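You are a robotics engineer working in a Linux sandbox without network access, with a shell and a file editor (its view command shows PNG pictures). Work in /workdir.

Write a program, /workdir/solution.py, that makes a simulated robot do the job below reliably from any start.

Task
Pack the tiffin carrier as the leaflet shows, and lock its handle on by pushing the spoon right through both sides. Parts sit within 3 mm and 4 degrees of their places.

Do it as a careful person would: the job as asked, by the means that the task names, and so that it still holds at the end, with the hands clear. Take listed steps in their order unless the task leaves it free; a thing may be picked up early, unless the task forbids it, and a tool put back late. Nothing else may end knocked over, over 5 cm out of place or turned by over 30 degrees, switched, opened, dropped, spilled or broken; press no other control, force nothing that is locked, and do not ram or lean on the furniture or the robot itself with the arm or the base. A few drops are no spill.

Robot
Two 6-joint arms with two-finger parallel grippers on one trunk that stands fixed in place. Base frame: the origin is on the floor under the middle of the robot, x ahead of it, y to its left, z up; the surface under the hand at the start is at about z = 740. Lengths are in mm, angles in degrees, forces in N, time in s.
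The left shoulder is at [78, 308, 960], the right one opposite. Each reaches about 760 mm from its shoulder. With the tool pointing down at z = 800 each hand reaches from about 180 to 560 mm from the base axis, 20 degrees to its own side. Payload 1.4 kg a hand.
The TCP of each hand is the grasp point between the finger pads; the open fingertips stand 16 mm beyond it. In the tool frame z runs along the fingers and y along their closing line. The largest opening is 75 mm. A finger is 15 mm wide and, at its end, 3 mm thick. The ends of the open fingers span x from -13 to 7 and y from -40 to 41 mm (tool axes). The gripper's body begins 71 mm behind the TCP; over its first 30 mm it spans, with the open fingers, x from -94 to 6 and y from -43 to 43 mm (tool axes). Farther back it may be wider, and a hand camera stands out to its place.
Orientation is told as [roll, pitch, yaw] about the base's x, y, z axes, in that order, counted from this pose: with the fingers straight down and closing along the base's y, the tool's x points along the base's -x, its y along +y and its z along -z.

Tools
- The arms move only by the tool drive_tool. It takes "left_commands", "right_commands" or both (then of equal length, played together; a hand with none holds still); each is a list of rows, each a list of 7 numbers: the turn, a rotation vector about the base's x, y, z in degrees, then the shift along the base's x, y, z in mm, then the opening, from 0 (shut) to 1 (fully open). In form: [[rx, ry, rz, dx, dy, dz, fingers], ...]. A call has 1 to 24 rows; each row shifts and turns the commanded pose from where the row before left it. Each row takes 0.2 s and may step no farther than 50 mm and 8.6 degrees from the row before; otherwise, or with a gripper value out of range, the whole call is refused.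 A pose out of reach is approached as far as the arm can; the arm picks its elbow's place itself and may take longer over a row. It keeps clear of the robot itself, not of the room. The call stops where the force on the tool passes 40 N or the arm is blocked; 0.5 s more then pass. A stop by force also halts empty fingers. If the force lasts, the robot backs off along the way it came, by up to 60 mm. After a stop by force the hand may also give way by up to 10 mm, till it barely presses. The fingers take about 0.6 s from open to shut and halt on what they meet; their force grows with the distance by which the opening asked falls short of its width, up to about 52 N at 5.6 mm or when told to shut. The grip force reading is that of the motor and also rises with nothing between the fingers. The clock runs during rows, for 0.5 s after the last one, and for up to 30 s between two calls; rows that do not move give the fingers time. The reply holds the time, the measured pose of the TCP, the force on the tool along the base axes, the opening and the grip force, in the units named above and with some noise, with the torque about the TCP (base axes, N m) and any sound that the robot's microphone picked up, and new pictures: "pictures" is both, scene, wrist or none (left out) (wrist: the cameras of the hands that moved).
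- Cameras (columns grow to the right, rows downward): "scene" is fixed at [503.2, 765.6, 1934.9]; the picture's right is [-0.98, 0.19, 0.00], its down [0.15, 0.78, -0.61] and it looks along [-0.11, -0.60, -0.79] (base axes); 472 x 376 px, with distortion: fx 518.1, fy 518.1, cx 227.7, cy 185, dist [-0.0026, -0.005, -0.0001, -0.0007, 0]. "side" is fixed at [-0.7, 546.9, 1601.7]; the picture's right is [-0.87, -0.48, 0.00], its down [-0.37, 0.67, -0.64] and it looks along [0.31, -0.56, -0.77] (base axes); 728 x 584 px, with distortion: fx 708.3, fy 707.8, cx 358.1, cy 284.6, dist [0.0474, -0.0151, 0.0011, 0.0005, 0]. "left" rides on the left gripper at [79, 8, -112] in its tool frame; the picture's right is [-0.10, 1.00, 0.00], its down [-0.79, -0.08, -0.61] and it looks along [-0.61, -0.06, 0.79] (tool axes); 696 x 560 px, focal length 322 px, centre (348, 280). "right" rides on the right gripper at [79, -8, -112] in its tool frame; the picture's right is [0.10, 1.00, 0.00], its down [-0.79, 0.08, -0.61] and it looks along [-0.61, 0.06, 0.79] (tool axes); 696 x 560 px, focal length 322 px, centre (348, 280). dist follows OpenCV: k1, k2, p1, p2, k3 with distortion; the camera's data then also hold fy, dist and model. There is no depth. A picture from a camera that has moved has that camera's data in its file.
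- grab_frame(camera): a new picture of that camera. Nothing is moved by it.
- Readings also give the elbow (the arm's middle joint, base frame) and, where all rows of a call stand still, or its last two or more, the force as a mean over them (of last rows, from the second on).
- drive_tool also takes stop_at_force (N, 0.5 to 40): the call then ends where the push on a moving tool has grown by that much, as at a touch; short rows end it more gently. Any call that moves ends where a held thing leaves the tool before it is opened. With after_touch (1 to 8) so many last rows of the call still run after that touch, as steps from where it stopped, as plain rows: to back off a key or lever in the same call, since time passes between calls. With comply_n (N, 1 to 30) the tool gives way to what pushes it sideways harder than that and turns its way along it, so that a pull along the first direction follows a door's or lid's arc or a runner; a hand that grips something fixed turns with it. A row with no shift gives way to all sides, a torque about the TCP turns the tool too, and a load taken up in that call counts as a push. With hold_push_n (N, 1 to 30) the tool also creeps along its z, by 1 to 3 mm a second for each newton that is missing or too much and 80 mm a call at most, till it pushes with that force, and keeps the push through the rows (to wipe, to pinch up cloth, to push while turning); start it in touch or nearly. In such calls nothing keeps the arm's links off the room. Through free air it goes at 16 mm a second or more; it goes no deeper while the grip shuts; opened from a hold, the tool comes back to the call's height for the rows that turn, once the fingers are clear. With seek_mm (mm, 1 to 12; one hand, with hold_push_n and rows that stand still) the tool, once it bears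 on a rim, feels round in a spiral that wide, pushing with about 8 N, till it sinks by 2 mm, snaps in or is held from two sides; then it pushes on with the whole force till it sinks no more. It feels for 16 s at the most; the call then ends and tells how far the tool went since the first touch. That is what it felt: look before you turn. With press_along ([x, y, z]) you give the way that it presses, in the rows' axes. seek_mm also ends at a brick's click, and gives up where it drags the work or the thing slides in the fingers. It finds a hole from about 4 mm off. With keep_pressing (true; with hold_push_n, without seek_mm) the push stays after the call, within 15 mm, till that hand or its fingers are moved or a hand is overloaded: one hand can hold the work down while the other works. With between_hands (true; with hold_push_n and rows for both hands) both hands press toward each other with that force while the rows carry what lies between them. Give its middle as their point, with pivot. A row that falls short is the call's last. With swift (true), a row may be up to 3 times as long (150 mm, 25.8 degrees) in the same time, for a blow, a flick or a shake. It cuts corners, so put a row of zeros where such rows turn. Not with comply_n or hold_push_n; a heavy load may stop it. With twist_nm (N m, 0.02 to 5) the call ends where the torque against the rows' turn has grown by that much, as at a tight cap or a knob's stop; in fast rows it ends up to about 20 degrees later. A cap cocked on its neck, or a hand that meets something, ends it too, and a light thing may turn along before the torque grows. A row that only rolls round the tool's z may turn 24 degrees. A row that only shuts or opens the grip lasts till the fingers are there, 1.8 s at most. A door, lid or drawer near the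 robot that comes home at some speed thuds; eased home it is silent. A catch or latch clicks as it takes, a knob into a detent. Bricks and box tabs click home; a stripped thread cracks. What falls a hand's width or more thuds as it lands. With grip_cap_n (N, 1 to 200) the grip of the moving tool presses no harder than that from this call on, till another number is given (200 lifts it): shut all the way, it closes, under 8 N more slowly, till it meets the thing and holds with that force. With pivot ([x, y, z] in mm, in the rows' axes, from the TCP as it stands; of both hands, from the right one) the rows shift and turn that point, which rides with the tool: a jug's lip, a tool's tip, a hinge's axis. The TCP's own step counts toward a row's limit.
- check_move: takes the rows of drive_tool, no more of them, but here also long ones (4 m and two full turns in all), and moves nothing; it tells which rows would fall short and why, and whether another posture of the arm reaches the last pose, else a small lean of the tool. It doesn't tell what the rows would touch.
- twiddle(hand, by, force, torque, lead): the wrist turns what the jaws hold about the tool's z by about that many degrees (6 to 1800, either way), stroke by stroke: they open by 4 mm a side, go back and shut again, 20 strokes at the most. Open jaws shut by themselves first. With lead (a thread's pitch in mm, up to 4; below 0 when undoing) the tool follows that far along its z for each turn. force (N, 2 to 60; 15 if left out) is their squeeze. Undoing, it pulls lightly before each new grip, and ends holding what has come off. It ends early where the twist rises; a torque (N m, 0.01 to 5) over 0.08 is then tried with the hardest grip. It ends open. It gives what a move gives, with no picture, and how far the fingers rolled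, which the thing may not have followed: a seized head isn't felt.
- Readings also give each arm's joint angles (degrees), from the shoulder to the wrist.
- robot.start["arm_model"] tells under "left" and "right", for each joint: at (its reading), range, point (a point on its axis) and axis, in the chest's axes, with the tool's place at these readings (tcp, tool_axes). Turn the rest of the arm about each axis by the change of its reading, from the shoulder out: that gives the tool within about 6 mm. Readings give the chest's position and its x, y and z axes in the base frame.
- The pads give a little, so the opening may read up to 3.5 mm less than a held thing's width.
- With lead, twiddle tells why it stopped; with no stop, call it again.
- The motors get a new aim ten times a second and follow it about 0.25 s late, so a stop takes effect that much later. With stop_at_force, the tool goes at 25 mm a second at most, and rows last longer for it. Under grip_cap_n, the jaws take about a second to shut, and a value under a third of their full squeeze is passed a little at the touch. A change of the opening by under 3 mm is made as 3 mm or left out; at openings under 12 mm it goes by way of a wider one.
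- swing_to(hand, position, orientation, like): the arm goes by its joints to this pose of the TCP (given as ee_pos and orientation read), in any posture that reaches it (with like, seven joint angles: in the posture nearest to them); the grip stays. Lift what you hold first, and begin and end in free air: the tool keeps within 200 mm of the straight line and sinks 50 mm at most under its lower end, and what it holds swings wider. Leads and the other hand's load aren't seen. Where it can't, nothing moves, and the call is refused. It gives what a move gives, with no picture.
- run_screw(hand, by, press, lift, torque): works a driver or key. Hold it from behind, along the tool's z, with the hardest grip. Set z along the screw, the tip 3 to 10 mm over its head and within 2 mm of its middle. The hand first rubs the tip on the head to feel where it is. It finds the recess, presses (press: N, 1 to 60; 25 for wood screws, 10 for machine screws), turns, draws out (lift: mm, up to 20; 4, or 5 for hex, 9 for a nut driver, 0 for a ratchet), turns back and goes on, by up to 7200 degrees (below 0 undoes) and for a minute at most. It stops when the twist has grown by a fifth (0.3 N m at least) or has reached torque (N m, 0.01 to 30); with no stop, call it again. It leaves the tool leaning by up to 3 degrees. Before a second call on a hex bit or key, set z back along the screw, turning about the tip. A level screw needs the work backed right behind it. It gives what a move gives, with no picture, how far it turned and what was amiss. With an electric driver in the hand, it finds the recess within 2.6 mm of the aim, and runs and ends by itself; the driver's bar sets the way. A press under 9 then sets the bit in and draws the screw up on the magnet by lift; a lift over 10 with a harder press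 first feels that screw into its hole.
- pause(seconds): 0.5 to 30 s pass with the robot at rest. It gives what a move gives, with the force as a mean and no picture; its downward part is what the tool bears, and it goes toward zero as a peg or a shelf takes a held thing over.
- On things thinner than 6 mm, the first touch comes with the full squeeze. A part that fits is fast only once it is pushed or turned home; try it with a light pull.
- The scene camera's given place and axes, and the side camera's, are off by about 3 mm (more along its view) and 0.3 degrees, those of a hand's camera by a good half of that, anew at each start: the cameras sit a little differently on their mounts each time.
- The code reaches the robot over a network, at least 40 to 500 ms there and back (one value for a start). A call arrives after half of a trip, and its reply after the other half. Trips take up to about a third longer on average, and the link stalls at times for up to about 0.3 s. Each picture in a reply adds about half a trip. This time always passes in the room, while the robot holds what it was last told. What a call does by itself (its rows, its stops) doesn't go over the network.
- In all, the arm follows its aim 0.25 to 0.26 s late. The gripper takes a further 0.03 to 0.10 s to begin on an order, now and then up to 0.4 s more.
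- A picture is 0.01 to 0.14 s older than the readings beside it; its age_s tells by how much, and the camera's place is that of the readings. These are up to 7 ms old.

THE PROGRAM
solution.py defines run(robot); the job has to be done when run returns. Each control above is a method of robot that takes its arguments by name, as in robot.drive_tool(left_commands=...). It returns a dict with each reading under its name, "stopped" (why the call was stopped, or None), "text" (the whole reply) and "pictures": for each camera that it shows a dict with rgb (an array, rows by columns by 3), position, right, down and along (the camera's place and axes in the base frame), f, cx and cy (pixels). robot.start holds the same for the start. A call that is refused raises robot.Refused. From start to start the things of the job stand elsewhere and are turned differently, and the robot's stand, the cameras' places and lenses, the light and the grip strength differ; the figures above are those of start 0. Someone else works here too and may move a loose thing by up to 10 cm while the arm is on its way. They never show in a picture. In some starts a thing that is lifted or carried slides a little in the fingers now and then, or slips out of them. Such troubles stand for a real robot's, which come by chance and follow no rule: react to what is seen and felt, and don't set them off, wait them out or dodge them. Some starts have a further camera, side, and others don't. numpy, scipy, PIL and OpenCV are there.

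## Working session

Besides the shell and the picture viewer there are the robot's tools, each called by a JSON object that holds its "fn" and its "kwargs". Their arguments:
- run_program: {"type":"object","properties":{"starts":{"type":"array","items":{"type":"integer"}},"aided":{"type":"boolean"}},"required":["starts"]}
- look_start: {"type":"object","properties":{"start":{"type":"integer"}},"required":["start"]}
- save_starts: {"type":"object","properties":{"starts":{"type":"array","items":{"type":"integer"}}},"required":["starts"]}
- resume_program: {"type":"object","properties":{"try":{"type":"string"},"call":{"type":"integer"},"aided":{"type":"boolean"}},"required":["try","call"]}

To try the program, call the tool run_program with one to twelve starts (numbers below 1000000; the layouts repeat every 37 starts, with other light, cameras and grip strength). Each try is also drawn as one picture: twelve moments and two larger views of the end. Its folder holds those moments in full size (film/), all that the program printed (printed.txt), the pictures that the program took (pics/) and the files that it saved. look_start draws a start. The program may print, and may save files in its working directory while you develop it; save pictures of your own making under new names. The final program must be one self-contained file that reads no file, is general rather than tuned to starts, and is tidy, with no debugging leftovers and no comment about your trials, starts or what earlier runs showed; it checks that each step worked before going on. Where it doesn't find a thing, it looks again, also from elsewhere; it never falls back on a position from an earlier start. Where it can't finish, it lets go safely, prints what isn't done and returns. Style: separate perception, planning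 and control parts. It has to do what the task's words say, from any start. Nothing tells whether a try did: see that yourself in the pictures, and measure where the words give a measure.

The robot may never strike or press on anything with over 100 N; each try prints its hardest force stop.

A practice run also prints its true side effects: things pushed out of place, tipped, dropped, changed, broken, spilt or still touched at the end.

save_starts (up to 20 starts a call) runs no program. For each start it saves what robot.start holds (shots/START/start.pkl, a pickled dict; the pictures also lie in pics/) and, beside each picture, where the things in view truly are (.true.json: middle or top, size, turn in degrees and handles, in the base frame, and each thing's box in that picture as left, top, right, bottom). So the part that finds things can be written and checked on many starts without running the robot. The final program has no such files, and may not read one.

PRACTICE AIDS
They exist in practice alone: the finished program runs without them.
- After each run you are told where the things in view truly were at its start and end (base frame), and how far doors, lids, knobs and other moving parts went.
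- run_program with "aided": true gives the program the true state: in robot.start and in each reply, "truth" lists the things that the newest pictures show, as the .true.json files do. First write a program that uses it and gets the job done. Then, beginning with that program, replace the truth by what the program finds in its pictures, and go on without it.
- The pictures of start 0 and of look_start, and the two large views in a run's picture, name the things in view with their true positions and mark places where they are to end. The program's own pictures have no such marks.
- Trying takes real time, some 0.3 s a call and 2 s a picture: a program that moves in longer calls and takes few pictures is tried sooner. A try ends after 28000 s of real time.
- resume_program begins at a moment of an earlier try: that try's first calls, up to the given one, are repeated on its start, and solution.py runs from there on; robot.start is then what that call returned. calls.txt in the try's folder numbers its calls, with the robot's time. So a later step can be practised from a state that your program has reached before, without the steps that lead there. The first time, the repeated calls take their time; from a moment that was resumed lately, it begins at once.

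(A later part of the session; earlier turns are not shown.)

```bash
cd /workdir && cat src/40_vision*
```

```text
# =============================================================================
# Perception: finding things in the hand cameras' pictures
# =============================================================================


# Bounds on log(red / green), log(blue / green) and log(green), counted from the table's colour.
COLOURS = {"table": ((-0.45, -0.1, -1.2), (0.13, 0.3, 0.6)),
           "yellow": ((0.3, -2.0, -1.2), (0.85, -0.55, 0.9)),
           "green": ((-0.25, -0.9, -1.4), (0.28, -0.11, 0.25)),
           "red": ((0.62, -0.55, -1.8), (2.0, 0.3, 0.1)),
           "wood": ((0.38, -0.52, -1.0), (0.7, -0.17, 0.4)),
           "steel": ((0.14, -0.13, -0.5), (0.4, 0.2, 2.0)),
           "black": ((0.08, -0.2, -3.0), (0.5, 0.25, -0.3))}
LANDMARKS = ["rice tin", "spinach tin", "bean tin", "lid", "pickle cup"]
LIKELY = 0.3
PA,PB,PC=eval(__import__("os").environ.get("P","1,.5,.15"))
# How far a thing may slide in the fingers, as a twist of the tool.
SLIDE = np.array([2 * DEG, 6 * DEG, 3 * DEG, 3, 0.2, 3])
KEPT_PICTURES = 7
GRID_STEP = 3
TABLE_GRID = np.moveaxis(np.mgrid[120:900:GRID_STEP, -660:460:GRID_STEP, 0:1], 0, -1)[:, :, 0]
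TABLE_GRID = TABLE_GRID + UP * TABLE_TOP


def sample(image, pixels):
    pixels = pixels.astype(np.float32)
    return cv2.remap(image, pixels[..., 0], pixels[..., 1], cv2.INTER_LINEAR,
                     borderMode=cv2.BORDER_REPLICATE)


class Picture:
    """One picture of a hand camera, with a mask of where its own gripper is not."""

    def __init__(self, arm, data, screens):
        self.arm, self.camera, self.screens = arm, arm.camera, screens
        self.rgb = np.asarray(data["rgb"])
        self.focal, self.centre = data["f"], np.array([data["cx"], data["cy"]]) - 0.5
        self.tones = cv2.GaussianBlur(np.sqrt(self.rgb.astype(np.float32) / 255), (0, 0), 0.7)
        free = np.ones(self.rgb.shape[:2], np.uint8)
        for solid in finger_solids(round(arm.opening)) + HAND_SOLIDS[:1]:
            pixels = self.project(apply(inverse(self.camera.local), solid.corners))
            cv2.fillConvexPoly(free, cv2.convexHull(pixels.astype(np.int32)), 0)
        free[[0, -1]] = free[:, [0, -1]] = 0
        self.free = cv2.erode(free, np.ones((11, 11), np.uint8))

    def project(self, points):
        """The pixels of points that are given in the camera's axes."""
        return points[..., :2] / np.maximum(points[..., 2:], 1.0) * self.focal + self.centre

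    def values(self, image, points):
        """What an image holds where these points (base frame) show."""
        pixels = self.project(apply(inverse(self.camera.place), points))
        pixels = np.rint(pixels.clip(0, np.array(self.free.shape[::-1]) - 1)).astype(int)
        return image[pixels[..., 1], pixels[..., 0]]

    def shows(self, points):
        return self.values(self.free, points) > 0

    def colours(self):
        """A mask for each colour; the table's own colour makes up for the light."""
        red, green, blue = cv2.split(np.log(cv2.GaussianBlur(self.rgb, (0, 0), 1.0) + np.float32(8)))
        shades = cv2.merge([red - green, blue - green, green])
        seen = self.values(shades, TABLE_GRID[::5, ::5])[self.shows(TABLE_GRID[::5, ::5])]
        table = np.array([-0.26, -0.04, 4.7])
        for width in (0.14, 0.08):
            like = seen[abs(seen - table)[:, :2].max(axis=1) < width]
            table = np.median(like, axis=0) if len(like) > 30 else table
        masks = {name: cv2.inRange(shades, table + low, table + high) > 0
                 for name, (low, high) in COLOURS.items()}
        return {**masks, **{"no " + name: ~mask for name, mask in masks.items()}}

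    def outline_pixels(self, place, samples):
        """The pixels and normals of outline samples, for a place in the camera's axes."""
        pixels = self.project(apply(place, samples[:, :3]))
        ahead = self.project(apply(place, samples[:, :3] + samples[:, 3:6])) - pixels
        return pixels, unit(ahead[:, ::-1] * [1, -1])

    def outline_strength(self, place, samples):
        """How strong the edges are close to an outline at that place (base frame)."""
        pixels, normals = self.outline_pixels(inverse(self.camera.place) @ place, samples)
        strengths = self.edge_strengths(pixels, normals, np.arange(-2.0, 3), samples[:, 6])
        shown = self.shows(apply(place, samples[:, :3]))
        return np.mean((np.minimum(strengths.max(axis=1), 0.1) - 0.03) * shown)

    def pixel_slopes(self, place, points, normals):
        """How far a twist of a thing at that place moves its points along these normals."""
        seen = apply(place, points)
        depth = seen[:, 2:]
        along = np.c_[normals, -(normals * seen[:, :2] / depth).sum(axis=1)] * self.focal / depth
        along = along @ place[:3, :3]
        return np.c_[np.cross(points, along), along]

    def edge_strengths(self, pixels, normals, offsets, ridges):
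        """How well a step in colour, or a bright ridge, shows across each outline sample."""
        normals = normals[:, None]
        places = pixels[:, None] + offsets[:, None] * normals
        along = normals[..., ::-1] * [1.2, -1.2]

        def tones(shift):
            return sum(sample(self.tones, places + shift * normals + k * along)
                       for k in (-1, 0, 1)) / 3

        steps = np.linalg.norm(tones(0.8) - tones(-0.8), axis=-1)
        if not ridges.any():
            return steps
        width = (ridges / 2 + 1.2)[:, None, None]
        middle, inside, outside = (tones(shift).min(axis=-1) for shift in (0, width, -width))
        crests = middle - (inside + outside) / 2 - 0.2 * abs(inside - outside)
        return np.where(ridges[:, None] > 0, 1.5 * np.maximum(crests, 0), steps)


class OutlineMatch:
    """The outline of a thing, laid on the edges of a picture near where it is expected."""

    STEP = 0.25
    EDGE = 0.05

    def __init__(self, picture, thing, samples, random):
        self.picture, self.thing, self.points = picture, thing, samples[:, :3]
        place, jacobian = thing.seen_from(picture.camera)
        pixels, self.normals = picture.outline_pixels(place, samples)
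        self.scales = picture.focal / apply(place, self.points)[:, 2]
        values, vectors = np.linalg.eigh(jacobian @ thing.belief.covariance @ jacobian.T)
        modes = (picture.pixel_slopes(place, self.points, self.normals)
                 @ (vectors * np.sqrt(np.maximum(values, 0))))
        self.doubt = np.linalg.norm(modes, axis=1).max()
        reach = min(3 * self.doubt + 3, 45)
        offsets = np.arange(-reach, reach, self.STEP)
        strengths = picture.edge_strengths(pixels, self.normals, offsets,
                                           samples[:, 6] * self.scales)
        shifts = self.search(modes, offsets, strengths, random)
        found, self.trust = self.nearest_edges(shifts, offsets, strengths)
        self.targets = pixels + found[:, None] * self.normals
        # Glints shift the edges, so an outline's size and form tell little of its distance and tilt.
        middle = self.points.mean(axis=0)
        size = np.linalg.norm(self.points.std(axis=0))
        ray = np.r_[0, 0, 0, middle - inverse(place)[:3, 3]] * PA / size
        twists = np.c_[ray, adjoint(pose(middle)) * np.repeat([PB / size, PC], 3)]
        self.common_noise = twists @ twists.T

    def search(self, modes, offsets, strengths, random):
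        """The shifts of the samples under the likeliest motion, found from coarse to fine."""
        merits = (strengths ** 2 / (strengths ** 2 + 2 * self.EDGE ** 2)).astype(np.float32)
        merits *= strengths >= cv2.dilate(strengths, np.ones((1, 7)))
        rows = np.arange(len(modes))
        mean, scatter = np.zeros(6), 1.3 * np.eye(6)
        for blur in np.geomspace(max(self.doubt / 3, 0.8), 0.6, 4 + int(min(self.doubt, 6))):
            smooth = cv2.GaussianBlur(merits, (0, 1), blur / self.STEP) * 2.5 * blur / self.STEP
            tries = mean + random.standard_normal((500, 6)) @ scatter
            columns = np.rint((tries @ modes.T - offsets[0]) / self.STEP).astype(int)
            scores = (np.minimum(smooth, 1)[rows, columns.clip(0, len(offsets) - 1)].mean(axis=1)
                      - 0.006 * (tries ** 2).sum(axis=1))
            best = tries[np.argsort(scores)[-25:]]
            mean = best[-12:].mean(axis=0)
            scatter = np.linalg.cholesky(1.3 * np.cov(best.T) + 1e-6 * np.eye(6)).T
        return modes @ mean

    def nearest_edges(self, shifts, offsets, strengths):
        peaks = strengths * (strengths >= cv2.dilate(strengths, np.ones((1, 7))))
        trust = peaks ** 2 / (peaks ** 2 + self.EDGE ** 2)
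        nearness = np.exp(-0.5 * ((offsets - shifts[:, None]) / 1.3) ** 2)
        columns = (trust * nearness).argmax(axis=1)
        return offsets[columns], trust[np.arange(len(columns)), columns]

    def misses(self, place):
        pixels = self.picture.project(apply(place, self.points))
        return ((self.targets - pixels) * self.normals).sum(axis=1)

    def measure(self):
        place, jacobian = self.thing.seen_from(self.picture.camera)
        misses, noise = self.misses(place), np.hypot(0.4, 0.25 * self.scales)
        # Neighbouring samples share their errors, so many count for little more than a few.
        weights = self.trust / (noise ** 2 + misses ** 2) / (1 + self.trust.sum() / 40)
        return misses, weights, self.picture.pixel_slopes(place, self.points, self.normals), jacobian

    def support(self):
        """The share of the outline that lies on edges."""
        misses = self.misses(self.thing.seen_from(self.picture.camera)[0])
        return np.mean(self.trust * np.exp(-0.5 * (misses / np.hypot(0.6, 0.4 * self.scales)) ** 2))


def colour_map(pictures, colour, height):
    """Over the table's grid, the share of the pictures that show a colour at that height."""
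    plane, hits, views = TABLE_GRID + UP * height, 0.1, 0.3
    for picture in pictures:
        seen = picture.values(picture.free * (1 + picture.colours[colour]), plane)
        hits, views = hits + (seen == 2), views + (seen > 0)
    return (hits / views).astype(np.float32)


def likely_places(pictures, shape, height, allowed, count=3):
    """The poses at that height over the table at which a shape's colours match best."""
    key = shape.patches[0][1].mean(axis=0) * [1, 1, 0]
    yaws = range(0, shape.symmetry, 4) if shape.symmetry and shape is not FRAME else [0]
    scores = np.tile(allowed.astype(np.float32), (len(yaws), 1, 1))
    _, rows, columns = scores.shape
    for colour, points in shape.patches:
        hits = np.pad(colour_map(pictures, colour, height + points[:, 2].mean()), 80)
        for score, yaw in zip(scores, yaws):
            steps = np.rint(apply(yawed(yaw), points - key) / GRID_STEP).astype(int) + 80
            score *= sum(hits[i:i + rows, j:j + columns] for i, j, _ in steps) / len(steps)
    scores = gaussian_filter(scores, 0.8, mode=("wrap", "nearest", "nearest"), truncate=2)
    places = []
    while len(places) < count and scores.max() > 0.45 ** len(shape.patches):
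        turn, i, j = np.unravel_index(scores.argmax(), scores.shape)
        places.append(pose(TABLE_GRID[i, j] + UP * height, (0, 0, yaws[turn])) @ pose(-key))
        scores[:, max(i - 13, 0):i + 14, max(j - 13, 0):j + 14] = 0
    return places


class Scene:
    """What is known of the arms, the table and the things, and how pictures add to it."""

    def __init__(self, start):
        self.belief, self.random = Belief(), np.random.default_rng(0)
        self.arms = {side: Arm(self.belief, side, start) for side in ("left", "right")}
        self.things = {name: Thing(self.belief, name) for name in SHAPES}
        # Of the frame's two like ends, the one towards the right shoulder counts as +x.
        self.things["frame"].local = yawed(-120)
        self.viewpoints = itertools.cycle(
            [Body(self.belief, np.eye(4), np.zeros(6)) for _ in range(KEPT_PICTURES)])
        self.table = np.array([TABLE_GRID[0, 0, :2], TABLE_GRID[-1, -1, :2]])

    def stack(self, base=None):
        """A thing, by default the frame, and all that has been packed into it, from the bottom up."""
        base = base or self.things["frame"]
        return [base] + sorted((thing for thing in self.things.values() if thing.parent is base),
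                               key=lambda part: part.local[2, 3])

    def top_of(self, thing):
        """The highest large part that has been packed into a thing, or else the thing itself."""
        return [thing, *(part for part in self.stack(thing) if part.shape.radius > 25)][-1]

    def gripped(self, thing, arm, grip):
        """Notes that the fingers have shut on a thing, and so have centred it between them."""
        point = thing.shape.patches[0][1].mean(axis=0) if thing.shape.symmetry == 0 else grip[:3, 3]

        def measure():
            place, jacobian = thing.seen_from(arm)
            miss = apply(inverse(grip), point) - apply(place, point)
            slopes = np.r_[np.cross(point, place[1, :3]), place[1, :3]]
            return miss[1:2], np.array([0.4 ** -2]), slopes[None], jacobian

        thing.attach(arm)
        thing.doubt([1.2 * DEG, 1.2 * DEG, 2 * DEG, 0.8, 3, 0.3], about=arm.place)
        self.belief.update(measure)

    def settled(self, thing, height=0.0):
        """Notes that a thing stands level, at that height over the table."""
        def measure():
            place, jacobian = thing.locate()
            misses = np.array([-place[2, 1], place[2, 0], TABLE_TOP + height - place[2, 3]])
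            return (misses, spread(0.2, 0, 0, 0.3)[[0, 1, 5]] ** -2, np.eye(6)[[0, 1, 5]],
                    adjoint(inverse(place)) @ jacobian)

        self.belief.update(measure)

    def picture(self, side, data):
        self.arms[side].stands_at(camera_pose(data) @ inverse(self.arms[side].mount))
        screens = [(arm.place, finger_solids(round(arm.opening)) + HAND_SOLIDS + CAMERA_SOLIDS, 3)
                   for arm in self.arms.values() if arm.side != side]
        return Picture(self.arms[side], data, screens)

    def keep(self, picture):
        """Leaves the picture's viewpoint in the filter, for use after the arm has moved on."""
        viewpoint = next(self.viewpoints)
        viewpoint.restart(np.eye(4), np.zeros(6), picture.camera)
        viewpoint.attach(None)
        picture.camera = viewpoint

    def visible(self, picture, points, owner=None):
        """Which of these points (base frame) of a thing the picture shows."""
        eye, shown = picture.camera.place[:3, 3], picture.shows(points)
        screens = [(thing.place, thing.shape.solids, -0.5 if thing is owner else 0.5)
                   for thing in self.things.values() if thing.found or thing is owner]
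        for place, solids, margin in screens + picture.screens:
            to_local = inverse(place)
            local_eye, local = apply(to_local, eye), apply(to_local, points)
            for solid in solids:
                if shown.any():
                    shown[shown] = ~solid.hides(local_eye, local[shown], margin)
        return shown

    def fit(self, picture, thing):
        """Corrects the estimate by a thing's outline; gives its support, or None if unseen."""
        outline, match = thing.shape.outline, None
        for attempt in range(3):
            samples = outline[self.visible(picture, apply(thing.place, outline[:, :3]), thing)]
            if len(samples) < 18:
                return None
            before = self.belief.covariance
            match = OutlineMatch(picture, thing, samples, self.random)
            self.belief.update(match.measure, match.common_noise)
            if match.doubt < 3 or attempt == 2:
                break
            self.belief.covariance += (before - self.belief.covariance) * (2.5 / match.doubt) ** 2
        return match.support()

    def colour_match(self, picture, thing):
        """How well a thing's colours show where it is thought to be; None if it is hidden."""
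        shares = []
        for colour, points in thing.shape.patches:
            points = apply(thing.place, points)
            shown = self.visible(picture, points, thing)
            if shown.mean() > 0.3:
                shares.append(picture.values(picture.colours[colour], points[shown]).mean())
            elif not shares:
                return None
        return np.prod(shares) + 0.01

    def track(self, picture, thing):
        """Looks for a thing where it is thought to be; gives the match's merit, if it shows."""
        start = self.belief.saved()
        merit = self.fit(picture, thing)
        if merit is not None and not thing.holder:
            colours = self.colour_match(picture, thing)
            merit *= 0.9 if colours is None else min(1, 0.5 + colours)
        if (merit or 0) < LIKELY:
            self.belief.restore(start)
        return merit

    def follow(self, picture, thing):
        """Tracks a thing and what is in it; it may have been pushed, or have slid in the fingers."""
        start, trials = self.belief.saved(), []
        for handicap in (0, 0.15):
            merits = {part.name: self.track(picture, part) for part in self.stack(thing)[::-1]}
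            seen = np.array([merit for merit in merits.values() if merit is not None])
            trials.append((np.maximum(seen - LIKELY, 0).sum() - handicap, merits, self.belief.saved()))
            if (seen > 0.75).all():
                break
            self.belief.restore(start)
            if thing.holder:
                thing.doubt(SLIDE, about=thing.parent.place)
            else:
                thing.doubt(spread(0, 5, 6, 0))
        _, merits, best = max(trials, key=lambda trial: trial[0])
        self.belief.restore(best)
        return merits

    def observe(self, picture):
        """Tracks all known things: the round ones first, and of them the nearest."""
        eye, merits = picture.camera.place[:3, 3], {}
        known = [thing for thing in self.things.values()
                 if thing.found and not isinstance(thing.parent, Thing)]
        for thing in sorted(known, key=lambda thing: (self.top_of(thing).shape.symmetry,
                                                      math.dist(thing.place[:3, 3], eye))):
            merits.update(self.follow(picture, thing))
            top = self.top_of(thing)
            merit = max(merits[part.name] or 0 for part in (thing, top))
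            if merit >= LIKELY or thing.holder:
                thing.missing = False
            elif merit and (self.colour_match(picture, top) or 1) < 0.2:
                thing.missing = True
        return merits

    def sight(self, picture, thing, place):
        """Corrects the estimate so that the thing shows about where that place does now."""
        key = np.tile(thing.shape.patches[0][1].mean(axis=0), (2, 1))
        target = picture.project(apply(inverse(picture.camera.place) @ place, key[0]))

        def measure():
            seen, jacobian = thing.seen_from(picture.camera)
            noise = np.hypot(2, 3 * picture.focal / seen[2, 3])
            return (target - picture.project(apply(seen, key[0])), np.full(2, noise ** -2),
                    picture.pixel_slopes(seen, key, np.eye(2)), jacobian)

        self.belief.update(measure)

    def free_spots(self, thing):
        """The cells of the table's grid at which no other thing stands."""
        spots = TABLE_GRID[..., :2]
        free = ((spots > self.table[0] - 10) & (spots < self.table[1] + 10)).all(axis=-1)
        for other in self.things.values():
            if other.found and other is not thing and not other.parent:
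                free &= (np.linalg.norm(spots - other.place[:2, 3], axis=-1)
                         > other.shape.radius + thing.shape.radius - 15)
        return free

    def search(self, pictures, thing):
        """Looks for a thing anywhere on the table; gives the weight of evidence found."""
        start, best, evidence = self.belief.saved(), None, 0.15
        top, last = self.top_of(thing), thing.place
        rise = top.place[2, 3] - last[2, 3]
        places = [place for height in ((REST_HEIGHT, 0) if thing.shape is SPOON else (rise,))
                  for place in likely_places(pictures, top.shape, height, self.free_spots(thing))]
        for place in places:
            points = apply(place, top.shape.patches[0][1])
            views = sorted(pictures, reverse=True, key=lambda picture: (
                picture.shows(points).mean() ** 2 / math.dist(picture.camera.place[:3, 3], points[0])))
            if thing.missing:
                thing.restart(shifted(place, -rise * UP), spread(0.1, 3, 60, 0.2))
            self.sight(views[0], top, place)
            if thing.shape is FRAME:
                self.fit(views[0], top)
                self.turn_uprights(views, thing, yaw_of(last))
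            merits = [self.track(picture, part) for picture in views for part in {top: 0, thing: 0}]
            total = sum(merit - LIKELY for merit in merits if merit is not None)
            if total > evidence:
                best, evidence = self.belief.saved(), total
            self.belief.restore(start)
        if not best:
            return 0
        self.belief.restore(best)
        thing.found, thing.missing = True, False
        return evidence

    @staticmethod
    def turn_uprights(pictures, frame, last_yaw):
        """Turns the frame about its round base till its uprights lie on edges."""
        places = [pose(frame.place[:3, 3], UP * (last_yaw + turn)) for turn in range(-90, 90, 2)]
        frame.restart(max(places, key=lambda place: sum(
            picture.outline_strength(place, mirrored(UPRIGHT, 0)) for picture in pictures)),
            spread(0.1, 3, 3, 0.2))

    def calibrate(self, picture):
        """Finds the bulk of an arm's errors from the plainest things in its first picture."""
        start, trials = self.belief.saved(), []
        things = [self.things[name] for name in LANDMARKS]
        known = [thing.found for thing in things]
        for first in range(len(things)):
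            evidence = sum(self.search([picture], thing) for thing in things[first:] + things[:first])
            trials.append((evidence, self.belief.saved(), [thing.found for thing in things]))
            self.belief.restore(start)
            for thing, found in zip(things, known):
                thing.found, thing.missing = found, not found
        _, best, known = max(trials, key=lambda trial: trial[0])
        self.belief.restore(best)
        self.belief.covariance += 0.03 * start[1]
        for thing, found in zip(things, known):
            thing.found, thing.missing = found, not found
            thing.doubt(spread(0, 0, 1.5, 0))

    def measure_table(self, pictures):
        """Finds the table's bounds; walls stand at its far and right edges."""
        seen = cv2.morphologyEx(np.uint8(colour_map(pictures, "table", 0) > 0.5),
                                cv2.MORPH_OPEN, np.ones((7, 7)))
        _, _, boxes, _ = cv2.connectedComponentsWithStats(seen)
        j, i, columns, rows, _ = max(boxes[1:], key=lambda box: box[4])
        self.table = np.array([TABLE_GRID[i, j, :2], TABLE_GRID[i + rows - 1, j + columns - 1, :2]])
```

```bash
cd /workdir && cat src/50_planning*
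```

```text
# =============================================================================
# Planning
# =============================================================================

ROOM_ROUND_FRAME = 128
HANDY, AWKWARD = 24, 42


class Trouble(Exception):
    """A step cannot go on as planned."""


class Workspace:
    """The room that one hand has among the things, the walls and the other arm."""

    def __init__(self, scene, side, ignored=()):
        self.arm, self.random = scene.arms[side], scene.random
        self.walls = scene.table[0, 0] + 640, scene.table[0, 1] + 3
        self.obstacles = [(inverse(thing.place), solid) for thing in scene.things.values()
                          if thing.found and thing.holder != side and thing not in ignored
                          for solid in thing.shape.solids]
        self.obstacles += [(np.eye(4), solid) for solid in TRUNK_SOLIDS]
        for arm in scene.arms.values():
            self.obstacles += [(inverse(arm.shoulder.place), solid) for solid in SHOULDER_SOLIDS]
            if arm is not self.arm and arm not in ignored:
                hand = apply(arm.place, hand_balls(round(arm.opening))[::2, :3])
                forearm = arm.chain.balls(arm.joints[None])[0]
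                self.obstacles += [(np.eye(4), Balls(hand, 35)), (np.eye(4), Balls(forearm, 65))]

    def clearance(self, tools, balls, joints=None):
        """For each tool pose, how far these balls, and the arm at these joints, stay clear."""
        points = balls[:, :3] @ tools[:, :3, :3].transpose(0, 2, 1) + tools[:, None, :3, 3]
        radii = balls[:, 3]
        if joints is not None:
            forearm = apply(self.arm.base, self.arm.chain.balls(joints))
            points = np.concatenate([points, forearm], axis=1)
            radii = np.r_[radii, np.full(forearm.shape[1], Chain.BALL_RADIUS)]
        gaps = np.minimum(points[..., 2] - TABLE_TOP,
                          np.minimum(self.walls[0] - points[..., 0], points[..., 1] - self.walls[1]))
        gaps = np.minimum(gaps - radii, 40).min(axis=1)
        low, high = (points - radii[:, None]).min(axis=1), (points + radii[:, None]).max(axis=1)
        for to_local, solid in self.obstacles:
            corners = apply(inverse(to_local), solid.corners)
            near = np.maximum(corners.min(axis=0) - high, low - corners.max(axis=0)).max(axis=1) < gaps
            if near.any():
                distances = solid.distance(apply(to_local, points[near].reshape(-1, 3)))
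                gaps[near] = np.minimum(gaps[near], (distances.reshape(-1, len(radii)) - radii).min(axis=1))
        return gaps

    def cost(self, tools, opening):
        """How awkward each tool pose is; infinite where it is out of reach or meets something."""
        joints, room = self.arm.true_joints(tools)
        costs, usable = np.full(len(tools), np.inf), room > 3
        if usable.any():
            gaps = self.clearance(tools[usable], hand_balls(opening), joints[usable])
            costs[usable] = (np.where(gaps > 0, 30 / (abs(gaps) + 3), np.inf) + 40 / room[usable]
                             + ((joints[usable, 4] - 90) / 45) ** 2)
        return costs


class Route:
    """A short way from one tool pose to another that is in reach and clear of everything.

    A stop on it is the tool's position, its turn about the vertical, and the share that is
    done of the remaining turn. So a thing that is level at both ends stays level.
    """

    def __init__(self, space, start, goal, balls):
        self.space, self.start, self.balls = space, start, balls
        ends = np.array([start, goal])
        joints, rooms = space.arm.true_joints(ends)
        self.room, self.end_gaps = min(3, rooms.min() - 0.5), space.clearance(ends, balls, joints)
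        sweep = ((joints[1] - joints[0]) * space.arm.chain.senses)[[0, 5]].sum()
        turn = yawed(-sweep) @ goal @ inverse(start)
        sweep += np.arctan2(turn[1, 0] - turn[0, 1], turn[0, 0] + turn[1, 1]) / DEG
        self.remainder = turn_of(yawed(-sweep) @ goal @ inverse(start))
        self.ends = np.array([[*start[:3, 3], 0, 0], [*goal[:3, 3], sweep, 1]])
        self.scales = np.array([1, 1, 1.3, 2, 2 * np.linalg.norm(self.remainder)])

    def tools(self, stops):
        turns = (Rotation.from_rotvec(stops[:, 3:4] * DEG * UP)
                 * Rotation.from_rotvec(stops[:, 4:] * DEG * self.remainder))
        tools = np.tile(np.eye(4), (len(stops), 1, 1))
        tools[:, :3, :3], tools[:, :3, 3] = turns.as_matrix() @ self.start[:3, :3], stops[:, :3]
        return tools

    def clear(self, stops, margin):
        tools = self.tools(stops)
        joints, rooms = self.space.arm.true_joints(tools)
        away = np.linalg.norm((stops[:, None] - self.ends) * self.scales, axis=2)
        wanted = np.minimum((self.end_gaps - 2 + 0.1 * away).min(axis=1), margin)
        return (rooms > self.room) & (self.space.clearance(tools, self.balls, joints) > wanted)

    def random_stop(self):
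        random = self.space.random
        stop = random.uniform(self.ends.min(axis=0) - (130, 130, 0, 50, 0),
                              self.ends.max(axis=0) + (100, 130, 0, 50, 0))
        stop[2] = random.uniform(self.ends[:, 2].min(), TABLE_TOP + 380)
        return stop

    def grow(self, tree, aim, margin):
        """Extends the nearest of a list of ways towards a stop; tells whether it got there."""
        way = tree[np.linalg.norm(([way[-1] for way in tree] - aim) * self.scales, axis=1).argmin()]
        leg = self.evenly([way[-1], aim], 16)[1:]
        count = np.r_[self.clear(leg, margin), False].argmin()
        tree += [[*way, stop] for stop in leg[:count]]
        return count == len(leg)

    def search(self, margin):
        """Grows ways from both ends at random till two meet; gives their stops, or None."""
        outward, inward = [[self.ends[0]]], [[self.ends[1]]]
        for first, second in [(outward, inward), (inward, outward)] * 150:
            if self.grow(first, second[-1][-1], margin):
                return outward[-1] + inward[-1][-2::-1]
            self.grow(first, self.random_stop(), margin)
        return None

    def shortened(self, stops, margin):
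        """Cuts corners at random, in all of a stop's numbers or in some, where that stays clear."""
        random, stops = self.space.random, self.evenly(stops, 16)
        for _ in range(70):
            first, last = np.sort(random.integers(-3, len(stops) + 3, 2).clip(0, len(stops) - 1))
            part = stops[first:last + 1]
            cut = np.where(random.random(5) < 0.7, np.linspace(part[0], part[-1], len(part)), part)
            if abs(cut - part).max() > 2 and self.clear(cut, margin).all():
                part[:] = cut
        return stops

    def evenly(self, stops, step):
        marks = np.r_[0, np.linalg.norm(np.diff(stops, axis=0) * self.scales, axis=1).cumsum()]
        even = np.linspace(0, marks[-1], 2 + int(marks[-1] / step))
        return np.array([np.interp(even, marks, values) for values in np.transpose(stops)]).T

    def poses(self):
        for margin in (18, 12, 7):
            stops = self.search(margin)
            if stops:
                return self.tools(self.evenly(self.shortened(stops, margin), 26)[1:])
        raise Trouble("there is no clear way for the hand")


def grasp(tip, heading=0.0, tilt=0.0, lean=0.0):
    """The tool's pose with its fingertips here, tilted ahead and leaning aside."""
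    return (pose(tip, (0, 0, heading)) @ pose(turn=(lean, 0, 0)) @ pose(turn=(0, -tilt, 0))
            @ FINGERS_DOWN @ pose((0, 0, -16)))


def backed_off(tools, distance):
    """The tool drawn back halfway between straight up and along its fingers."""
    return shifted(tools, distance * unit(UP - tools[..., :3, 2]))



def load_balls(thing, grip):
    """Small balls, in the tool's axes, on the outline of a thing held with this grip."""
    points = apply(inverse(grip), thing.shape.points)
    return np.c_[points, np.full(len(points), 2.0)]


class Hold:
    """How a kind of thing is held.

    Its grips are pairs of a penalty and the tool's pose in the thing's axes. Its spins are
    pairs of a penalty and a turn of the grip about the vertical through the pivot; where the
    thing is not round, the closing fingers turn it into line.
    """

    def __init__(self, grips, width, mass, spins=None, pivot=(0, 0, 0), loose=14):
        self.penalties, self.grips = map(np.array, zip(*grips))
        self.spin_penalties, angles = zip(*(spins or [(0, angle) for angle in range(0, 360, 10)]))
        self.spins = np.array([pose(pivot, (0, 0, angle)) @ inverse(pose(pivot)) for angle in angles])
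        self.width, self.wide, self.loose, self.mass = width, width + 18, width + loose, mass

    def fits(self, opening):
        """Whether shut fingers that stand this far apart have the thing between them."""
        return max(self.width - 6, 0.8) < opening < self.width + 8


def tin_hold(mass):
    return Hold([(((tilt - 10) / 10) ** 2, grasp((0, side * TIN_WALL, 28), 0, tilt))
                 for side in (-1, 1) for tilt in (-20, -10, 0, 10, 20, 30, 40, 46, 52)], 3, mass)


CUP_HOLD = Hold([(((tilt - 12) / 16) ** 2, grasp((0, 0, 15), 0, tilt)) for tilt in range(-12, 49, 6)],
                42, 0.05, loose=8)
LID_HOLD = Hold([(((tilt - 12) / 14) ** 2, grasp((0, 0, 14), 0, tilt)) for tilt in range(-18, 46, 9)],
                21, 0.08)
HANDLE_HOLD = Hold([(((tilt - 24) / 14) ** 2, grasp((0, 0, 62), 0, tilt) @ pose((4, 0, 12)))
                    for tilt in range(-16, 73, 8)], 15, 0.1,
                   [((skew / 10) ** 2, end + skew) for end in (0, 180) for skew in range(-40, 41, 10)])
SPOON_HOLD = Hold([(((tilt - 24) / 6) ** 2 + (lean / 10) ** 2 + (skew / 4) ** 2,
                    grasp((69, 0, 7), 180 + skew, tilt, lean) @ pose((3, 0, 6)))
                   for skew in (-40, -20, -6, 0, 6, 20, 40) for tilt in (16, 24, 32)
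                   for lean in range(-32, 33, 8)], 31, 0.03, [(0, 0)])
FRAME_HOLD = Hold([(((tilt - 5) / 12) ** 2, grasp((end * 57, 0, 186), heading, tilt))
                   for end in (-1, 1) for heading in (-90, 90) for tilt in range(-10, 41, 10)],
                  3, 0.2, [(0, 0)])
HOLDS = {"frame": FRAME_HOLD, "rice tin": tin_hold(0.25), "spinach tin": tin_hold(0.25), "bean tin": tin_hold(0.25),
         "empty tin": tin_hold(0.1), "pickle cup": CUP_HOLD, "curd cup": CUP_HOLD,
         "lid": LID_HOLD, "handle": HANDLE_HOLD, "spoon": SPOON_HOLD}


class Target:
    """Where a thing is to go: level, at an offset from the foot of the stack or of a spot.

    Each of its ways lists the offsets, in its own axes, over which the thing may come in.
    """

    def __init__(self, offset, ways, yaws=range(0, 360, 5), below=None, frame=None):
        self.offset, self.ways, self.yaws, self.below, self.frame = offset, ways, yaws, below, frame

    def place(self, shift=(0, 0, 0), yaw=0):
        foot = pose(UP * TABLE_TOP)
        if self.frame:
            foot = pose((*self.below.place[:2, 3], TABLE_TOP), UP * yaw_of(self.frame.place))
        return foot @ pose(np.add(self.offset, shift), UP * yaw)


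def packing_targets(things):
    """The leaflet's steps in their order. The spoon's bowl ends on the frame's +x side."""
    frame = below = things["frame"]
    targets, height = {}, FRAME_FLOOR
    for name in ("rice tin", "spinach tin", "bean tin", "empty tin"):
        above = FRAME_HEIGHT + 15 - height
        ways = [[(0, side * 70, lift), (0, side * 30, lift), (0, 0, lift)]
                for lift in np.arange(16, above - 30, 35) for side in (-1, 1)]
        targets[name] = Target(UP * height, ways + [[UP * above]], below=below, frame=frame)
        below, height = things[name], height + TIN_PITCH
    for name, offset, entry, yaws in [
            ("pickle cup", (23, 0, height - TIN_PITCH + 4.5), UP * 50, range(0, 360, 5)),
            ("curd cup", (-23, 0, height - TIN_PITCH + 4.5), UP * 50, range(0, 360, 5)),
            ("lid", UP * height, UP * 58, range(0, 360, 5)),
            ("handle", UP * HANDLE_SEAT, UP * 42, (0, 180)),
            ("spoon", (17, 0, SLOT_HEIGHT - 5.2), (150, 0, 0), (0,))]:
        targets[name] = Target(offset, [[entry]], yaws, below, frame)
    return targets


Plan = collections.namedtuple("Plan", "cost side spin grip target yaw way", defaults=[None] * 6)
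NO_PLAN = Plan(np.inf)


def cheapest(plans):
    return min(plans, key=lambda plan: plan.cost, default=NO_PLAN)


class Carry:
    """Plans how one hand takes a thing to a target, with the other arm out of the way."""

    def __init__(self, scene, side, thing):
        self.side, self.thing, self.hold = side, thing, HOLDS[thing.name]
        ignored = [thing, *scene.arms.values()]
        self.space = Workspace(scene, side, ignored)
        self.load_space = Workspace(scene, side, ignored + scene.stack())

    def from_place(self, place, target):
        hold = self.hold
        tools = (place @ hold.spins[:, None] @ hold.grips).reshape(-1, 4, 4)
        costs = self.space.cost(tools, hold.wide) + self.space.cost(backed_off(tools, 55), hold.wide)
        costs = costs.reshape(len(hold.spins), -1) + np.add.outer(hold.spin_penalties, hold.penalties)
        return self.with_grips(hold.grips, target, costs.min(axis=0), hold.spins[costs.argmin(axis=0)])

    def with_grips(self, grips, target, grip_costs=(0.0,), spins=(None,)):
        tools = np.array([target.place(yaw=yaw) for yaw in target.yaws])[:, None] @ grips
        tools, loose, best = tools.reshape(-1, 4, 4), self.hold.loose, NO_PLAN
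        costs = 2 * self.space.cost(tools, loose) + self.space.cost(backed_off(tools, 45), loose)
        costs = costs.reshape(-1, len(grips)) + grip_costs
        for turn, index in zip(*np.unravel_index(np.argsort(costs, axis=None)[:30], costs.shape)):
            grip, yaw = grips[index], target.yaws[turn]
            for way in target.ways:
                entry = target.place(way[0])[:2, 3]
                cost = costs[turn, index] + way[0][2] / 20 + math.dist(entry, self.thing.place[:2, 3]) / 40
                if cost + 2 < best.cost:
                    cost += self.way_cost([target.place(shift, yaw) @ grip for shift in way], grip)
                    best = cheapest([best, Plan(cost, self.side, spins[index], grip, target, yaw, way)])
        return best

    def way_cost(self, tools, grip):
        gap = self.load_space.clearance(np.array(tools), load_balls(self.thing, grip)).min()
        return self.space.cost(np.array(tools), self.hold.width).max() + (30 / gap if gap > 6 else np.inf)


def free_gaps(scene, spots, ignored):
    """How far each of these spots on the table is from its edges and from the things on it."""
    gaps = np.minimum(spots - scene.table[0], scene.table[1] - spots).min(axis=1) - 15
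    points = np.c_[spots, np.full(len(spots), TABLE_TOP + 10)]
    for to_local, solid in Workspace(scene, "left", [*ignored, *scene.arms.values()]).obstacles:
        gaps = np.minimum(gaps, solid.distance(apply(to_local, points)))
    return gaps


def table_spots(scene, thing, stand):
    """Free spots away from the frame's stand where a thing can be set down, the handiest first."""
    spots = TABLE_GRID[::5, ::5, :2].reshape(-1, 2)
    gaps = free_gaps(scene, spots, [thing]) - np.linalg.norm(thing.shape.points[:, :2], axis=1).max()
    free = (gaps > 10) & (np.linalg.norm(spots - stand, axis=1) > ROOM_ROUND_FRAME + 10)
    spots, gaps, chosen = spots[free], gaps[free], []
    for spot in spots[np.argsort(np.linalg.norm(spots - (350, 0), axis=1) + 2000 / gaps)]:
        if all(math.dist(spot, other) > 60 for other in chosen):
            chosen.append(spot)
    return [Target((*spot, 0), [[UP * 40]], range(0, 360, 15)) for spot in chosen[:10]]


def direct_carry(scene, thing, target):
    if thing.holder:
        return Carry(scene, thing.holder, thing).with_grips(inverse(thing.local)[None], target)
    return cheapest(Carry(scene, side, thing).from_place(thing.place, target) for side in scene.arms)


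def plan_carry(scene, thing, target):
    """The best way to bring a thing to its target, or to a spot from where it can get there."""
    best = direct_carry(scene, thing, target)
    if best.cost < (np.inf if thing.holder else AWKWARD):
        return best
    for spot in table_spots(scene, thing, target.place()[:2, 3]):
        turns = [(yaw,) for yaw in spot.yaws] if thing.shape.symmetry else [spot.yaws]
        for yaws in turns:
            first = direct_carry(scene, thing, Target(spot.offset, spot.ways, yaws))
            if first.cost + 10 < best.cost:
                onward = cheapest(Carry(scene, side, thing).from_place(spot.place(yaw=yaws[0]), target)
                                  for side in scene.arms)
                best = cheapest([best, first._replace(cost=first.cost + onward.cost)])
    if best.cost == np.inf:
        raise Trouble(f"no hand can bring the {thing.name} to its place")
    return best


def stand_costs(scene, places):
    """For each of these poses of the frame, how awkward the right hand's last steps would be."""
    tools = np.array([grasp((23, 0, 195), 180, 6), grasp((-23, 0, 145), 180, 36),
                      grasp((0, 0, 275), 180, 32), grasp((236, 0, 190), 180, 24),
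                      grasp((236, 0, 190), 180, 24, -24)])
    space = Workspace(scene, "right", [*scene.arms.values(), *map(scene.things.get, HOLDS)])
    costs = space.cost((places[:, None] @ tools).reshape(-1, 4, 4), 31)
    return costs.reshape(len(places), -1).sum(axis=1)


def plan_stand(scene):
    """The next thing to move, with its target, to have the frame stand handy; None if it does."""
    frame = scene.things["frame"]
    present = stand_costs(scene, frame.place[None])[0]
    if present < HANDY:
        return None
    movable = [thing for thing in map(scene.things.get, HOLDS)
               if thing.found and thing not in scene.stack() and thing.shape is not SPOON]
    spots = frame.place[:2, 3] + np.mgrid[-225:121:15, -210:211:15].reshape(2, -1).T
    reach = np.linalg.norm(spots - scene.arms["right"].shoulder.place[:2, 3], axis=1)
    spots = spots[(abs(reach - 400) < 80) & (free_gaps(scene, spots, movable + scene.stack()) > 70)]
    places = np.array([pose((*spot, TABLE_TOP), UP * yaw) for spot in spots for yaw in range(-140, -90, 8)])
    in_the_way = [[thing for thing in movable
                   if math.dist(thing.place[:2, 3], place[:2, 3]) < ROOM_ROUND_FRAME] for place in places]
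    costs = (stand_costs(scene, places) + [10 * len(things) for things in in_the_way]
             + np.linalg.norm((places - frame.place)[:, :3, 3], axis=1) / 25)
    for index in np.argsort(costs)[:12]:
        if costs[index] + 8 < present:
            spot, (thing, *_) = places[index, :2, 3], in_the_way[index] + [frame]
            targets = ([Target((*spot, 0), [[UP * 25]], [yaw_of(places[index])])] if thing is frame
                       else table_spots(scene, thing, spot))
            plan = cheapest(direct_carry(scene, thing, target) for target in targets)
            if plan.target:
                return thing, plan.target
    return None
```

```bash
cd /workdir && cat src/60_hand* src/65_moves* src/70_job*
```

```text
# =============================================================================
# Control: one hand
# =============================================================================


class Hand:
    """Brings one soft arm to true poses, against the friction in its joints."""

    COMPLIANCE = np.array([0.72, 0.72, 0.72, 5.7, 5.7, 5.7])
    FRICTION = np.array([0.28, 0.4, 0.35, 0.55, 0.5, 0.4])
    RATTLE = np.outer(np.r_[np.linspace(1.8, 1, 10) * np.resize([1, -1], 10), 0], [1, 1, -1, 1, 1, 1])
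    FULL_OPENING = 75.0

    def __init__(self, robot, scene, side):
        self.robot, self.scene, self.side, self.arm = robot, scene, side, scene.arms[side]
        self.opening = robot.start[side + "_gripper_width"]
        self.bias = np.array([0, 0.1, 0.15, -0.1, 0, 0])

    def sag(self, joints):
        """How far the joints would rest from their commands if they had no friction."""
        arm, torques = self.arm, self.arm.chain.weight_torques
        return self.bias + self.COMPLIANCE * (torques(joints, arm.load, arm.load_at) - torques(joints))

    def friction(self, joints):
        torques = self.arm.chain.weight_torques(joints, self.arm.load, self.arm.load_at)
        return self.FRICTION + 0.05 * abs(torques)

    def play(self, commands, **options):
        """Plays a list of joint commands; tells whether they ran to their end."""
        rows, last = [], self.arm.chain.forward(self.arm.command)[0]
        for before, command in zip([self.arm.command, *commands], commands):
            for joints in np.linspace(before, command, 2 + int(abs(command - before).max() / 8))[1:]:
                for tool in between(last, self.arm.chain.forward(joints)[0], 48, 8.4):
                    rows.append([*turn_of(tool @ inverse(last)), *(tool - last)[:3, 3],
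                                 min(self.opening / self.FULL_OPENING, 1)])
                    last = tool
        self.arm.command = commands[-1]
        for part in np.array_split(rows, math.ceil(len(rows) / 24)):
            reply = self.robot.drive_tool(**{self.side + "_commands": part.tolist()}, **options)
            self.arm.read(reply)
            if "left the tool" in reply["text"]:
                self.arm.load = 0
            if reply["stopped"] or "out of reach" in reply["text"]:
                return False
        return True

    def drive(self, commands, **options):
        """Plays joint commands. After a stop, a rattle shows where the command has got to."""
        if not self.play(commands, **options):
            self.arm.command = self.arm.joints
            self.play(self.arm.joints + self.RATTLE * self.friction(self.arm.joints))
            self.arm.command = self.arm.joints - self.sag(self.arm.joints)
            raise Trouble(f"the {self.side} arm stopped short")

    def follow(self, tools):
        """Moves through true poses, each joint's command leading by what its friction takes."""
        path = self.arm.readings_at(tools)
        ways = np.tanh(np.diff(path, axis=0, prepend=[self.arm.joints]) / 0.03)
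        commands = [joints - self.sag(joints) + way * self.friction(joints)
                    for joints, way in zip(path, ways)]
        self.drive(commands + commands[-1:])

    def slide(self, goal, step=12.0):
        self.follow(between(self.arm.place, goal, step, 3.0))

    def travel(self, goal):
        """Moves along a route that is clear of everything."""
        balls = [load_balls(thing, inverse(thing.place) @ self.arm.place)
                 for thing in self.scene.things.values() if thing.holder == self.side]
        balls.append(hand_balls(round(max(self.opening, self.arm.opening))))
        self.follow(Route(Workspace(self.scene, self.side), self.arm.place, goal, np.vstack(balls)).poses())

    def visit(self, tip, heading, tilt):
        """Travels to a place above the table; a thing in the hand stays level."""
        goal = grasp(tip, heading, tilt)
        if self.arm.load:
            across = self.arm.place[:3, 1]
            goal[:3, :3] = (yawed(heading + np.arctan2(*across[:2]) / DEG) @ self.arm.place)[:3, :3]
        self.travel(goal)

    def rattle(self, goal):
        """Makes a small move with a fading rattle of the commands, which frees the joints."""
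        joints = self.arm.readings_at(goal[None])[0]
        self.drive(joints - self.sag(joints) + self.RATTLE * self.friction(joints))
        return self.arm.joints - joints

    def miss(self, goal, point=(0, 0, 0)):
        """How far a point (tool axes) is from where it would be with the tool at its goal."""
        return math.dist(apply(goal, point), apply(self.arm.place, point))

    def ease(self, goal, point=(0, 0, 0), tolerance=1.0):
        """Brings a point (tool axes) exactly to its goal, in free air."""
        bias = self.bias
        for _ in range(4):
            self.bias = self.bias + 0.7 * np.clip(self.rattle(goal), -1, 1)
            if self.miss(goal, point) < tolerance:
                return
        if self.miss(goal, point) > tolerance + 4:
            self.bias = bias
            raise Trouble(f"something holds the {self.side} hand back")

    def mend(self, goal):
        """Eases the tool to its goal if the last move has left it well off."""
        if self.miss(goal) > 3.5:
            self.ease(goal, tolerance=2)

    def set_fingers(self, opening, **options):
        self.opening = opening
        self.drive([self.arm.command] * 2, **options)

    def picture(self):
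        data = self.robot.grab_frame(camera=self.side)["pictures"][self.side]
        return self.scene.picture(self.side, data)

    def look(self, *wanted):
        """Takes a picture, in which these things have to show where they are thought to be."""
        picture = self.picture()
        merits = self.scene.observe(picture)
        for thing in wanted:
            if max(merits[part.name] or 0 for part in self.scene.stack(thing)) < LIKELY:
                if not thing.parent:
                    thing.missing = True
                    self.scene.search([picture], thing)
                raise Trouble(f"the {thing.name} is not where it was")



# =============================================================================
# Control: picking a thing up and putting it in its place
# =============================================================================


def pick(hand, thing, plan):
    hold = HOLDS[thing.name]

    def tool(distance):
        return backed_off(thing.place @ plan.spin @ plan.grip, distance)

    hand.opening = hold.wide
    hand.travel(tool(55))
    hand.look(thing)
    try:
        hand.slide(tool(22))
        hand.look(thing)
        hand.mend(tool(22))
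        hand.slide(tool(0), 8)
        hand.look(thing)
        hand.ease(tool(0))
        hand.set_fingers(0)
        if not hold.fits(hand.arm.opening):
            hand.set_fingers(hold.wide)
            raise Trouble(f"the fingers missed the {thing.name}")
    except Trouble:
        hand.slide(backed_off(hand.arm.place, 35))
        thing.doubt(spread(0, 3, 3, 0))
        raise
    thing.turn(plan.spin)
    hand.scene.gripped(thing, hand.arm, plan.grip)
    hand.arm.load = sum(HOLDS[part.name].mass for part in hand.scene.stack(thing))
    hand.arm.load_at = apply(thing.local, UP * 15)
    hand.slide(shifted(hand.arm.place, UP * 26))
    hand.look(thing)


class Placing:
    """Lowers a held thing onto its target. Offsets from the target are in the target's axes."""

    POINT = (0, 0, 0)

    def __init__(self, hand, thing, plan):
        self.hand, self.thing, self.plan, self.target = hand, thing, plan, plan.target

    def tool(self, offset):
        return self.target.place(offset, self.plan.yaw) @ inverse(self.thing.local)

    def offset(self):
        return apply(inverse(self.target.place()) @ self.thing.place, self.POINT) - self.POINT

    def look(self, *others):
        if self.target.frame:
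            self.target.frame.doubt(spread(0, 0.5, 0.5, 0))
        self.thing.doubt(0.1 * SLIDE, about=self.hand.arm.place)
        self.hand.look(self.thing, *others)

    def slide(self, offset):
        self.hand.slide(self.tool(offset), 8)
        self.look()

    def ease(self, offset, tolerance=1.0):
        self.hand.ease(self.tool(offset), apply(self.thing.local, self.POINT), tolerance)

    def run(self):
        self.hand.travel(self.tool(self.plan.way[0]))
        self.look(*filter(None, [self.target.frame]))
        self.ease(self.plan.way[0], 2)
        self.bring_home()
        self.let_go()

    def bring_home(self):
        for offset in [*self.plan.way[1:], UP * 9]:
            self.slide(offset)
        self.ease(UP * 7)
        self.hand.arm.load = 0
        self.hand.rattle(self.tool(-UP))

    def let_go(self):
        self.thing.attach(self.target.frame)
        self.hand.arm.load = 0
        self.hand.set_fingers(HOLDS[self.thing.name].loose)
        self.hand.slide(backed_off(self.hand.arm.place, 45), 9)
        self.thing.doubt(spread(2, 2, 2, 2))
        self.hand.look(self.thing)


class SlippingOn(Placing):
    """Slips the handle's sleeves over the uprights."""

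    CLEAR = FRAME_HEIGHT - HANDLE_SEAT

    def bring_home(self):
        self.slide(UP * (self.CLEAR + 5))
        for aside in (0, 1.5, -1.5, 3, -3):
            self.ease((aside, 0, self.CLEAR + 4), 0.8)
            self.look()
            for depth in (-1, 2, 6):
                self.hand.rattle(self.tool((aside, 0, self.CLEAR - depth)))
            self.look()
            if self.offset()[2] < self.CLEAR - 3:
                break
        else:
            self.slide(self.plan.way[0])
            raise Trouble("the handle does not go over the uprights")
        self.slide((aside, 0, 6))
        self.hand.arm.load = 0
        self.hand.rattle(self.tool((aside, 0, -1)))


class Threading(Placing):
    """Pushes the spoon through the slots of both sides, lining its tip up before each."""

    POINT = (-91, 0, 5.2)
    WALLS = (136, 22)

    def bring_home(self):
        for wall in self.WALLS:
            for distance in np.arange(wall + 5, self.offset()[0] - 10, 45)[::-1]:
                self.slide((distance, 0, 0))
            self.enter(wall)
        for _ in range(3):
            self.hand.rattle(self.tool(-UP))
            self.look()
            if abs(self.offset()[0]) < 0.8:
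                break

    def enter(self, wall):
        for rise in (0, 2, -2, 4, -4):
            self.ease((wall + 5, 0, rise))
            self.look()
            self.slide((wall - 14, 0, rise))
            if self.offset()[0] < wall - 9:
                return
            self.slide((wall + 5, 0, 0))
        raise Trouble("the spoon does not go into the slot")


# =============================================================================
# Control: the job
# =============================================================================

PARKED = {"left": ((270, 330, 985), 0, 5), "right": ((260, -300, 985), 0, 5)}
LOOKOUTS = {"right": [((250, -290, 984), 0, 3), ((403, -290, 984), -5, 12), ((332, -127, 984), 55, 15)],
            "left": [((256, 120, 984), -5, 5), ((404, 150, 984), 0, 15), ((342, 66, 984), -60, 15)]}
ATTEMPTS = 10


class Job:
    def __init__(self, robot):
        self.scene = Scene(robot.start)
        self.things, self.frame = self.scene.things, self.scene.things["frame"]
        self.hands = {side: Hand(robot, self.scene, side) for side in self.scene.arms}
        self.targets = packing_targets(self.things)

    def hand(self, side):
        """That hand, with the other one parked out of its way."""
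        for other in self.hands.values():
            if other.side != side and math.dist(other.arm.place[:3, 3], PARKED[other.side][0]) > 60:
                other.visit(*PARKED[other.side])
        return self.hands[side]

    def survey(self):
        scene, pictures = self.scene, []
        self.hands["left"].slide(grasp(*PARKED["left"]), 35)
        for side, lookouts in LOOKOUTS.items():
            hand = self.hands[side]
            for lookout in lookouts:
                hand.follow(between(hand.arm.place, grasp(*lookout), 30, 6))
                picture = hand.picture()
                if lookout is lookouts[0]:
                    scene.calibrate(picture)
                scene.observe(picture)
                for name in LANDMARKS:
                    if not self.things[name].found:
                        scene.search([picture], self.things[name])
                scene.keep(picture)
                pictures.append(picture)
            hand.follow(between(hand.arm.place, grasp(*PARKED[side]), 30, 6))
        scene.measure_table(pictures)
        for thing in self.things.values():
            if not thing.found:
                scene.search(pictures, thing)

    def find(self, thing):
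        """Looks for a missing thing from one lookout after the other, the nearest first."""
        pictures, last = [], thing.place[:3, 3]
        for side in sorted(LOOKOUTS, key=lambda side: math.dist(PARKED[side][0], last)):
            for lookout in LOOKOUTS[side]:
                if not thing.missing:
                    return
                with contextlib.suppress(Trouble):
                    hand = self.hand(side)
                    hand.opening = 0 if hand.arm.load else hand.FULL_OPENING
                    hand.visit(*lookout)
                    pictures.append(hand.picture())
                    self.scene.observe(pictures[-1])
                    self.scene.keep(pictures[-1])
                    if thing.missing:
                        self.scene.search(pictures, thing)

    def sits(self, thing):
        error = inverse(self.targets[thing.name].place()) @ thing.place
        return thing.parent is self.frame and np.linalg.norm(error[:3, 3]) < 3.5 and tilt_of(error) < 3

    def take_stock(self, thing):
        """Notes if the thing has left the fingers, and finds whatever has gone missing."""
        if thing.holder:
            hand = self.hands[thing.holder]
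            if not HOLDS[thing.name].fits(hand.arm.opening):
                thing.attach(None)
                thing.missing, hand.arm.load = True, 0
        for name in ["frame", *self.targets]:
            if self.things[name].missing:
                self.find(self.things[name])
        for needed in (self.frame, thing):
            if needed.missing:
                raise Trouble(f"the {needed.name} is nowhere to be seen")

    def carry(self, thing, target):
        """Brings a thing to its target, or a stage nearer; tells whether it got there."""
        if not thing.holder:
            plan = plan_carry(self.scene, thing, target)
            pick(self.hand(plan.side), thing, plan)
        plan = plan_carry(self.scene, thing, target)
        kinds = {"handle": SlippingOn, "spoon": Threading} if plan.target.frame else {}
        kinds.get(thing.name, Placing)(self.hand(plan.side), thing, plan).run()
        if not plan.target.frame and tilt_of(thing.place) < 5:
            self.scene.settled(thing)
        return plan.target is target

    def arrange(self):
        """Stands the frame where the right hand can do the last steps, making room if need be."""
        move = None
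        for _ in range(ATTEMPTS):
            try:
                self.take_stock(move[0] if move else self.frame)
                if not (move and move[0].holder):
                    move = plan_stand(self.scene)
                if not move:
                    return
                self.carry(*move)
            except Trouble as trouble:
                print(f"Trying again: {trouble}.")

    def pack(self, thing):
        target = self.targets[thing.name]
        for _ in range(ATTEMPTS):
            try:
                self.take_stock(thing)
                if self.carry(thing, target) and self.sits(thing):
                    if thing.shape is not SPOON:
                        self.scene.settled(thing, target.offset[2])
                    return
            except Trouble as trouble:
                print(f"Trying again: {trouble}.")
        raise Trouble(f"the {thing.name} would not go into its place")


def run(robot):
    job = Job(robot)
    job.survey()
    for name in job.targets:
        if len(job.scene.stack()) < 3:
            job.arrange()
        job.pack(job.things[name])
```

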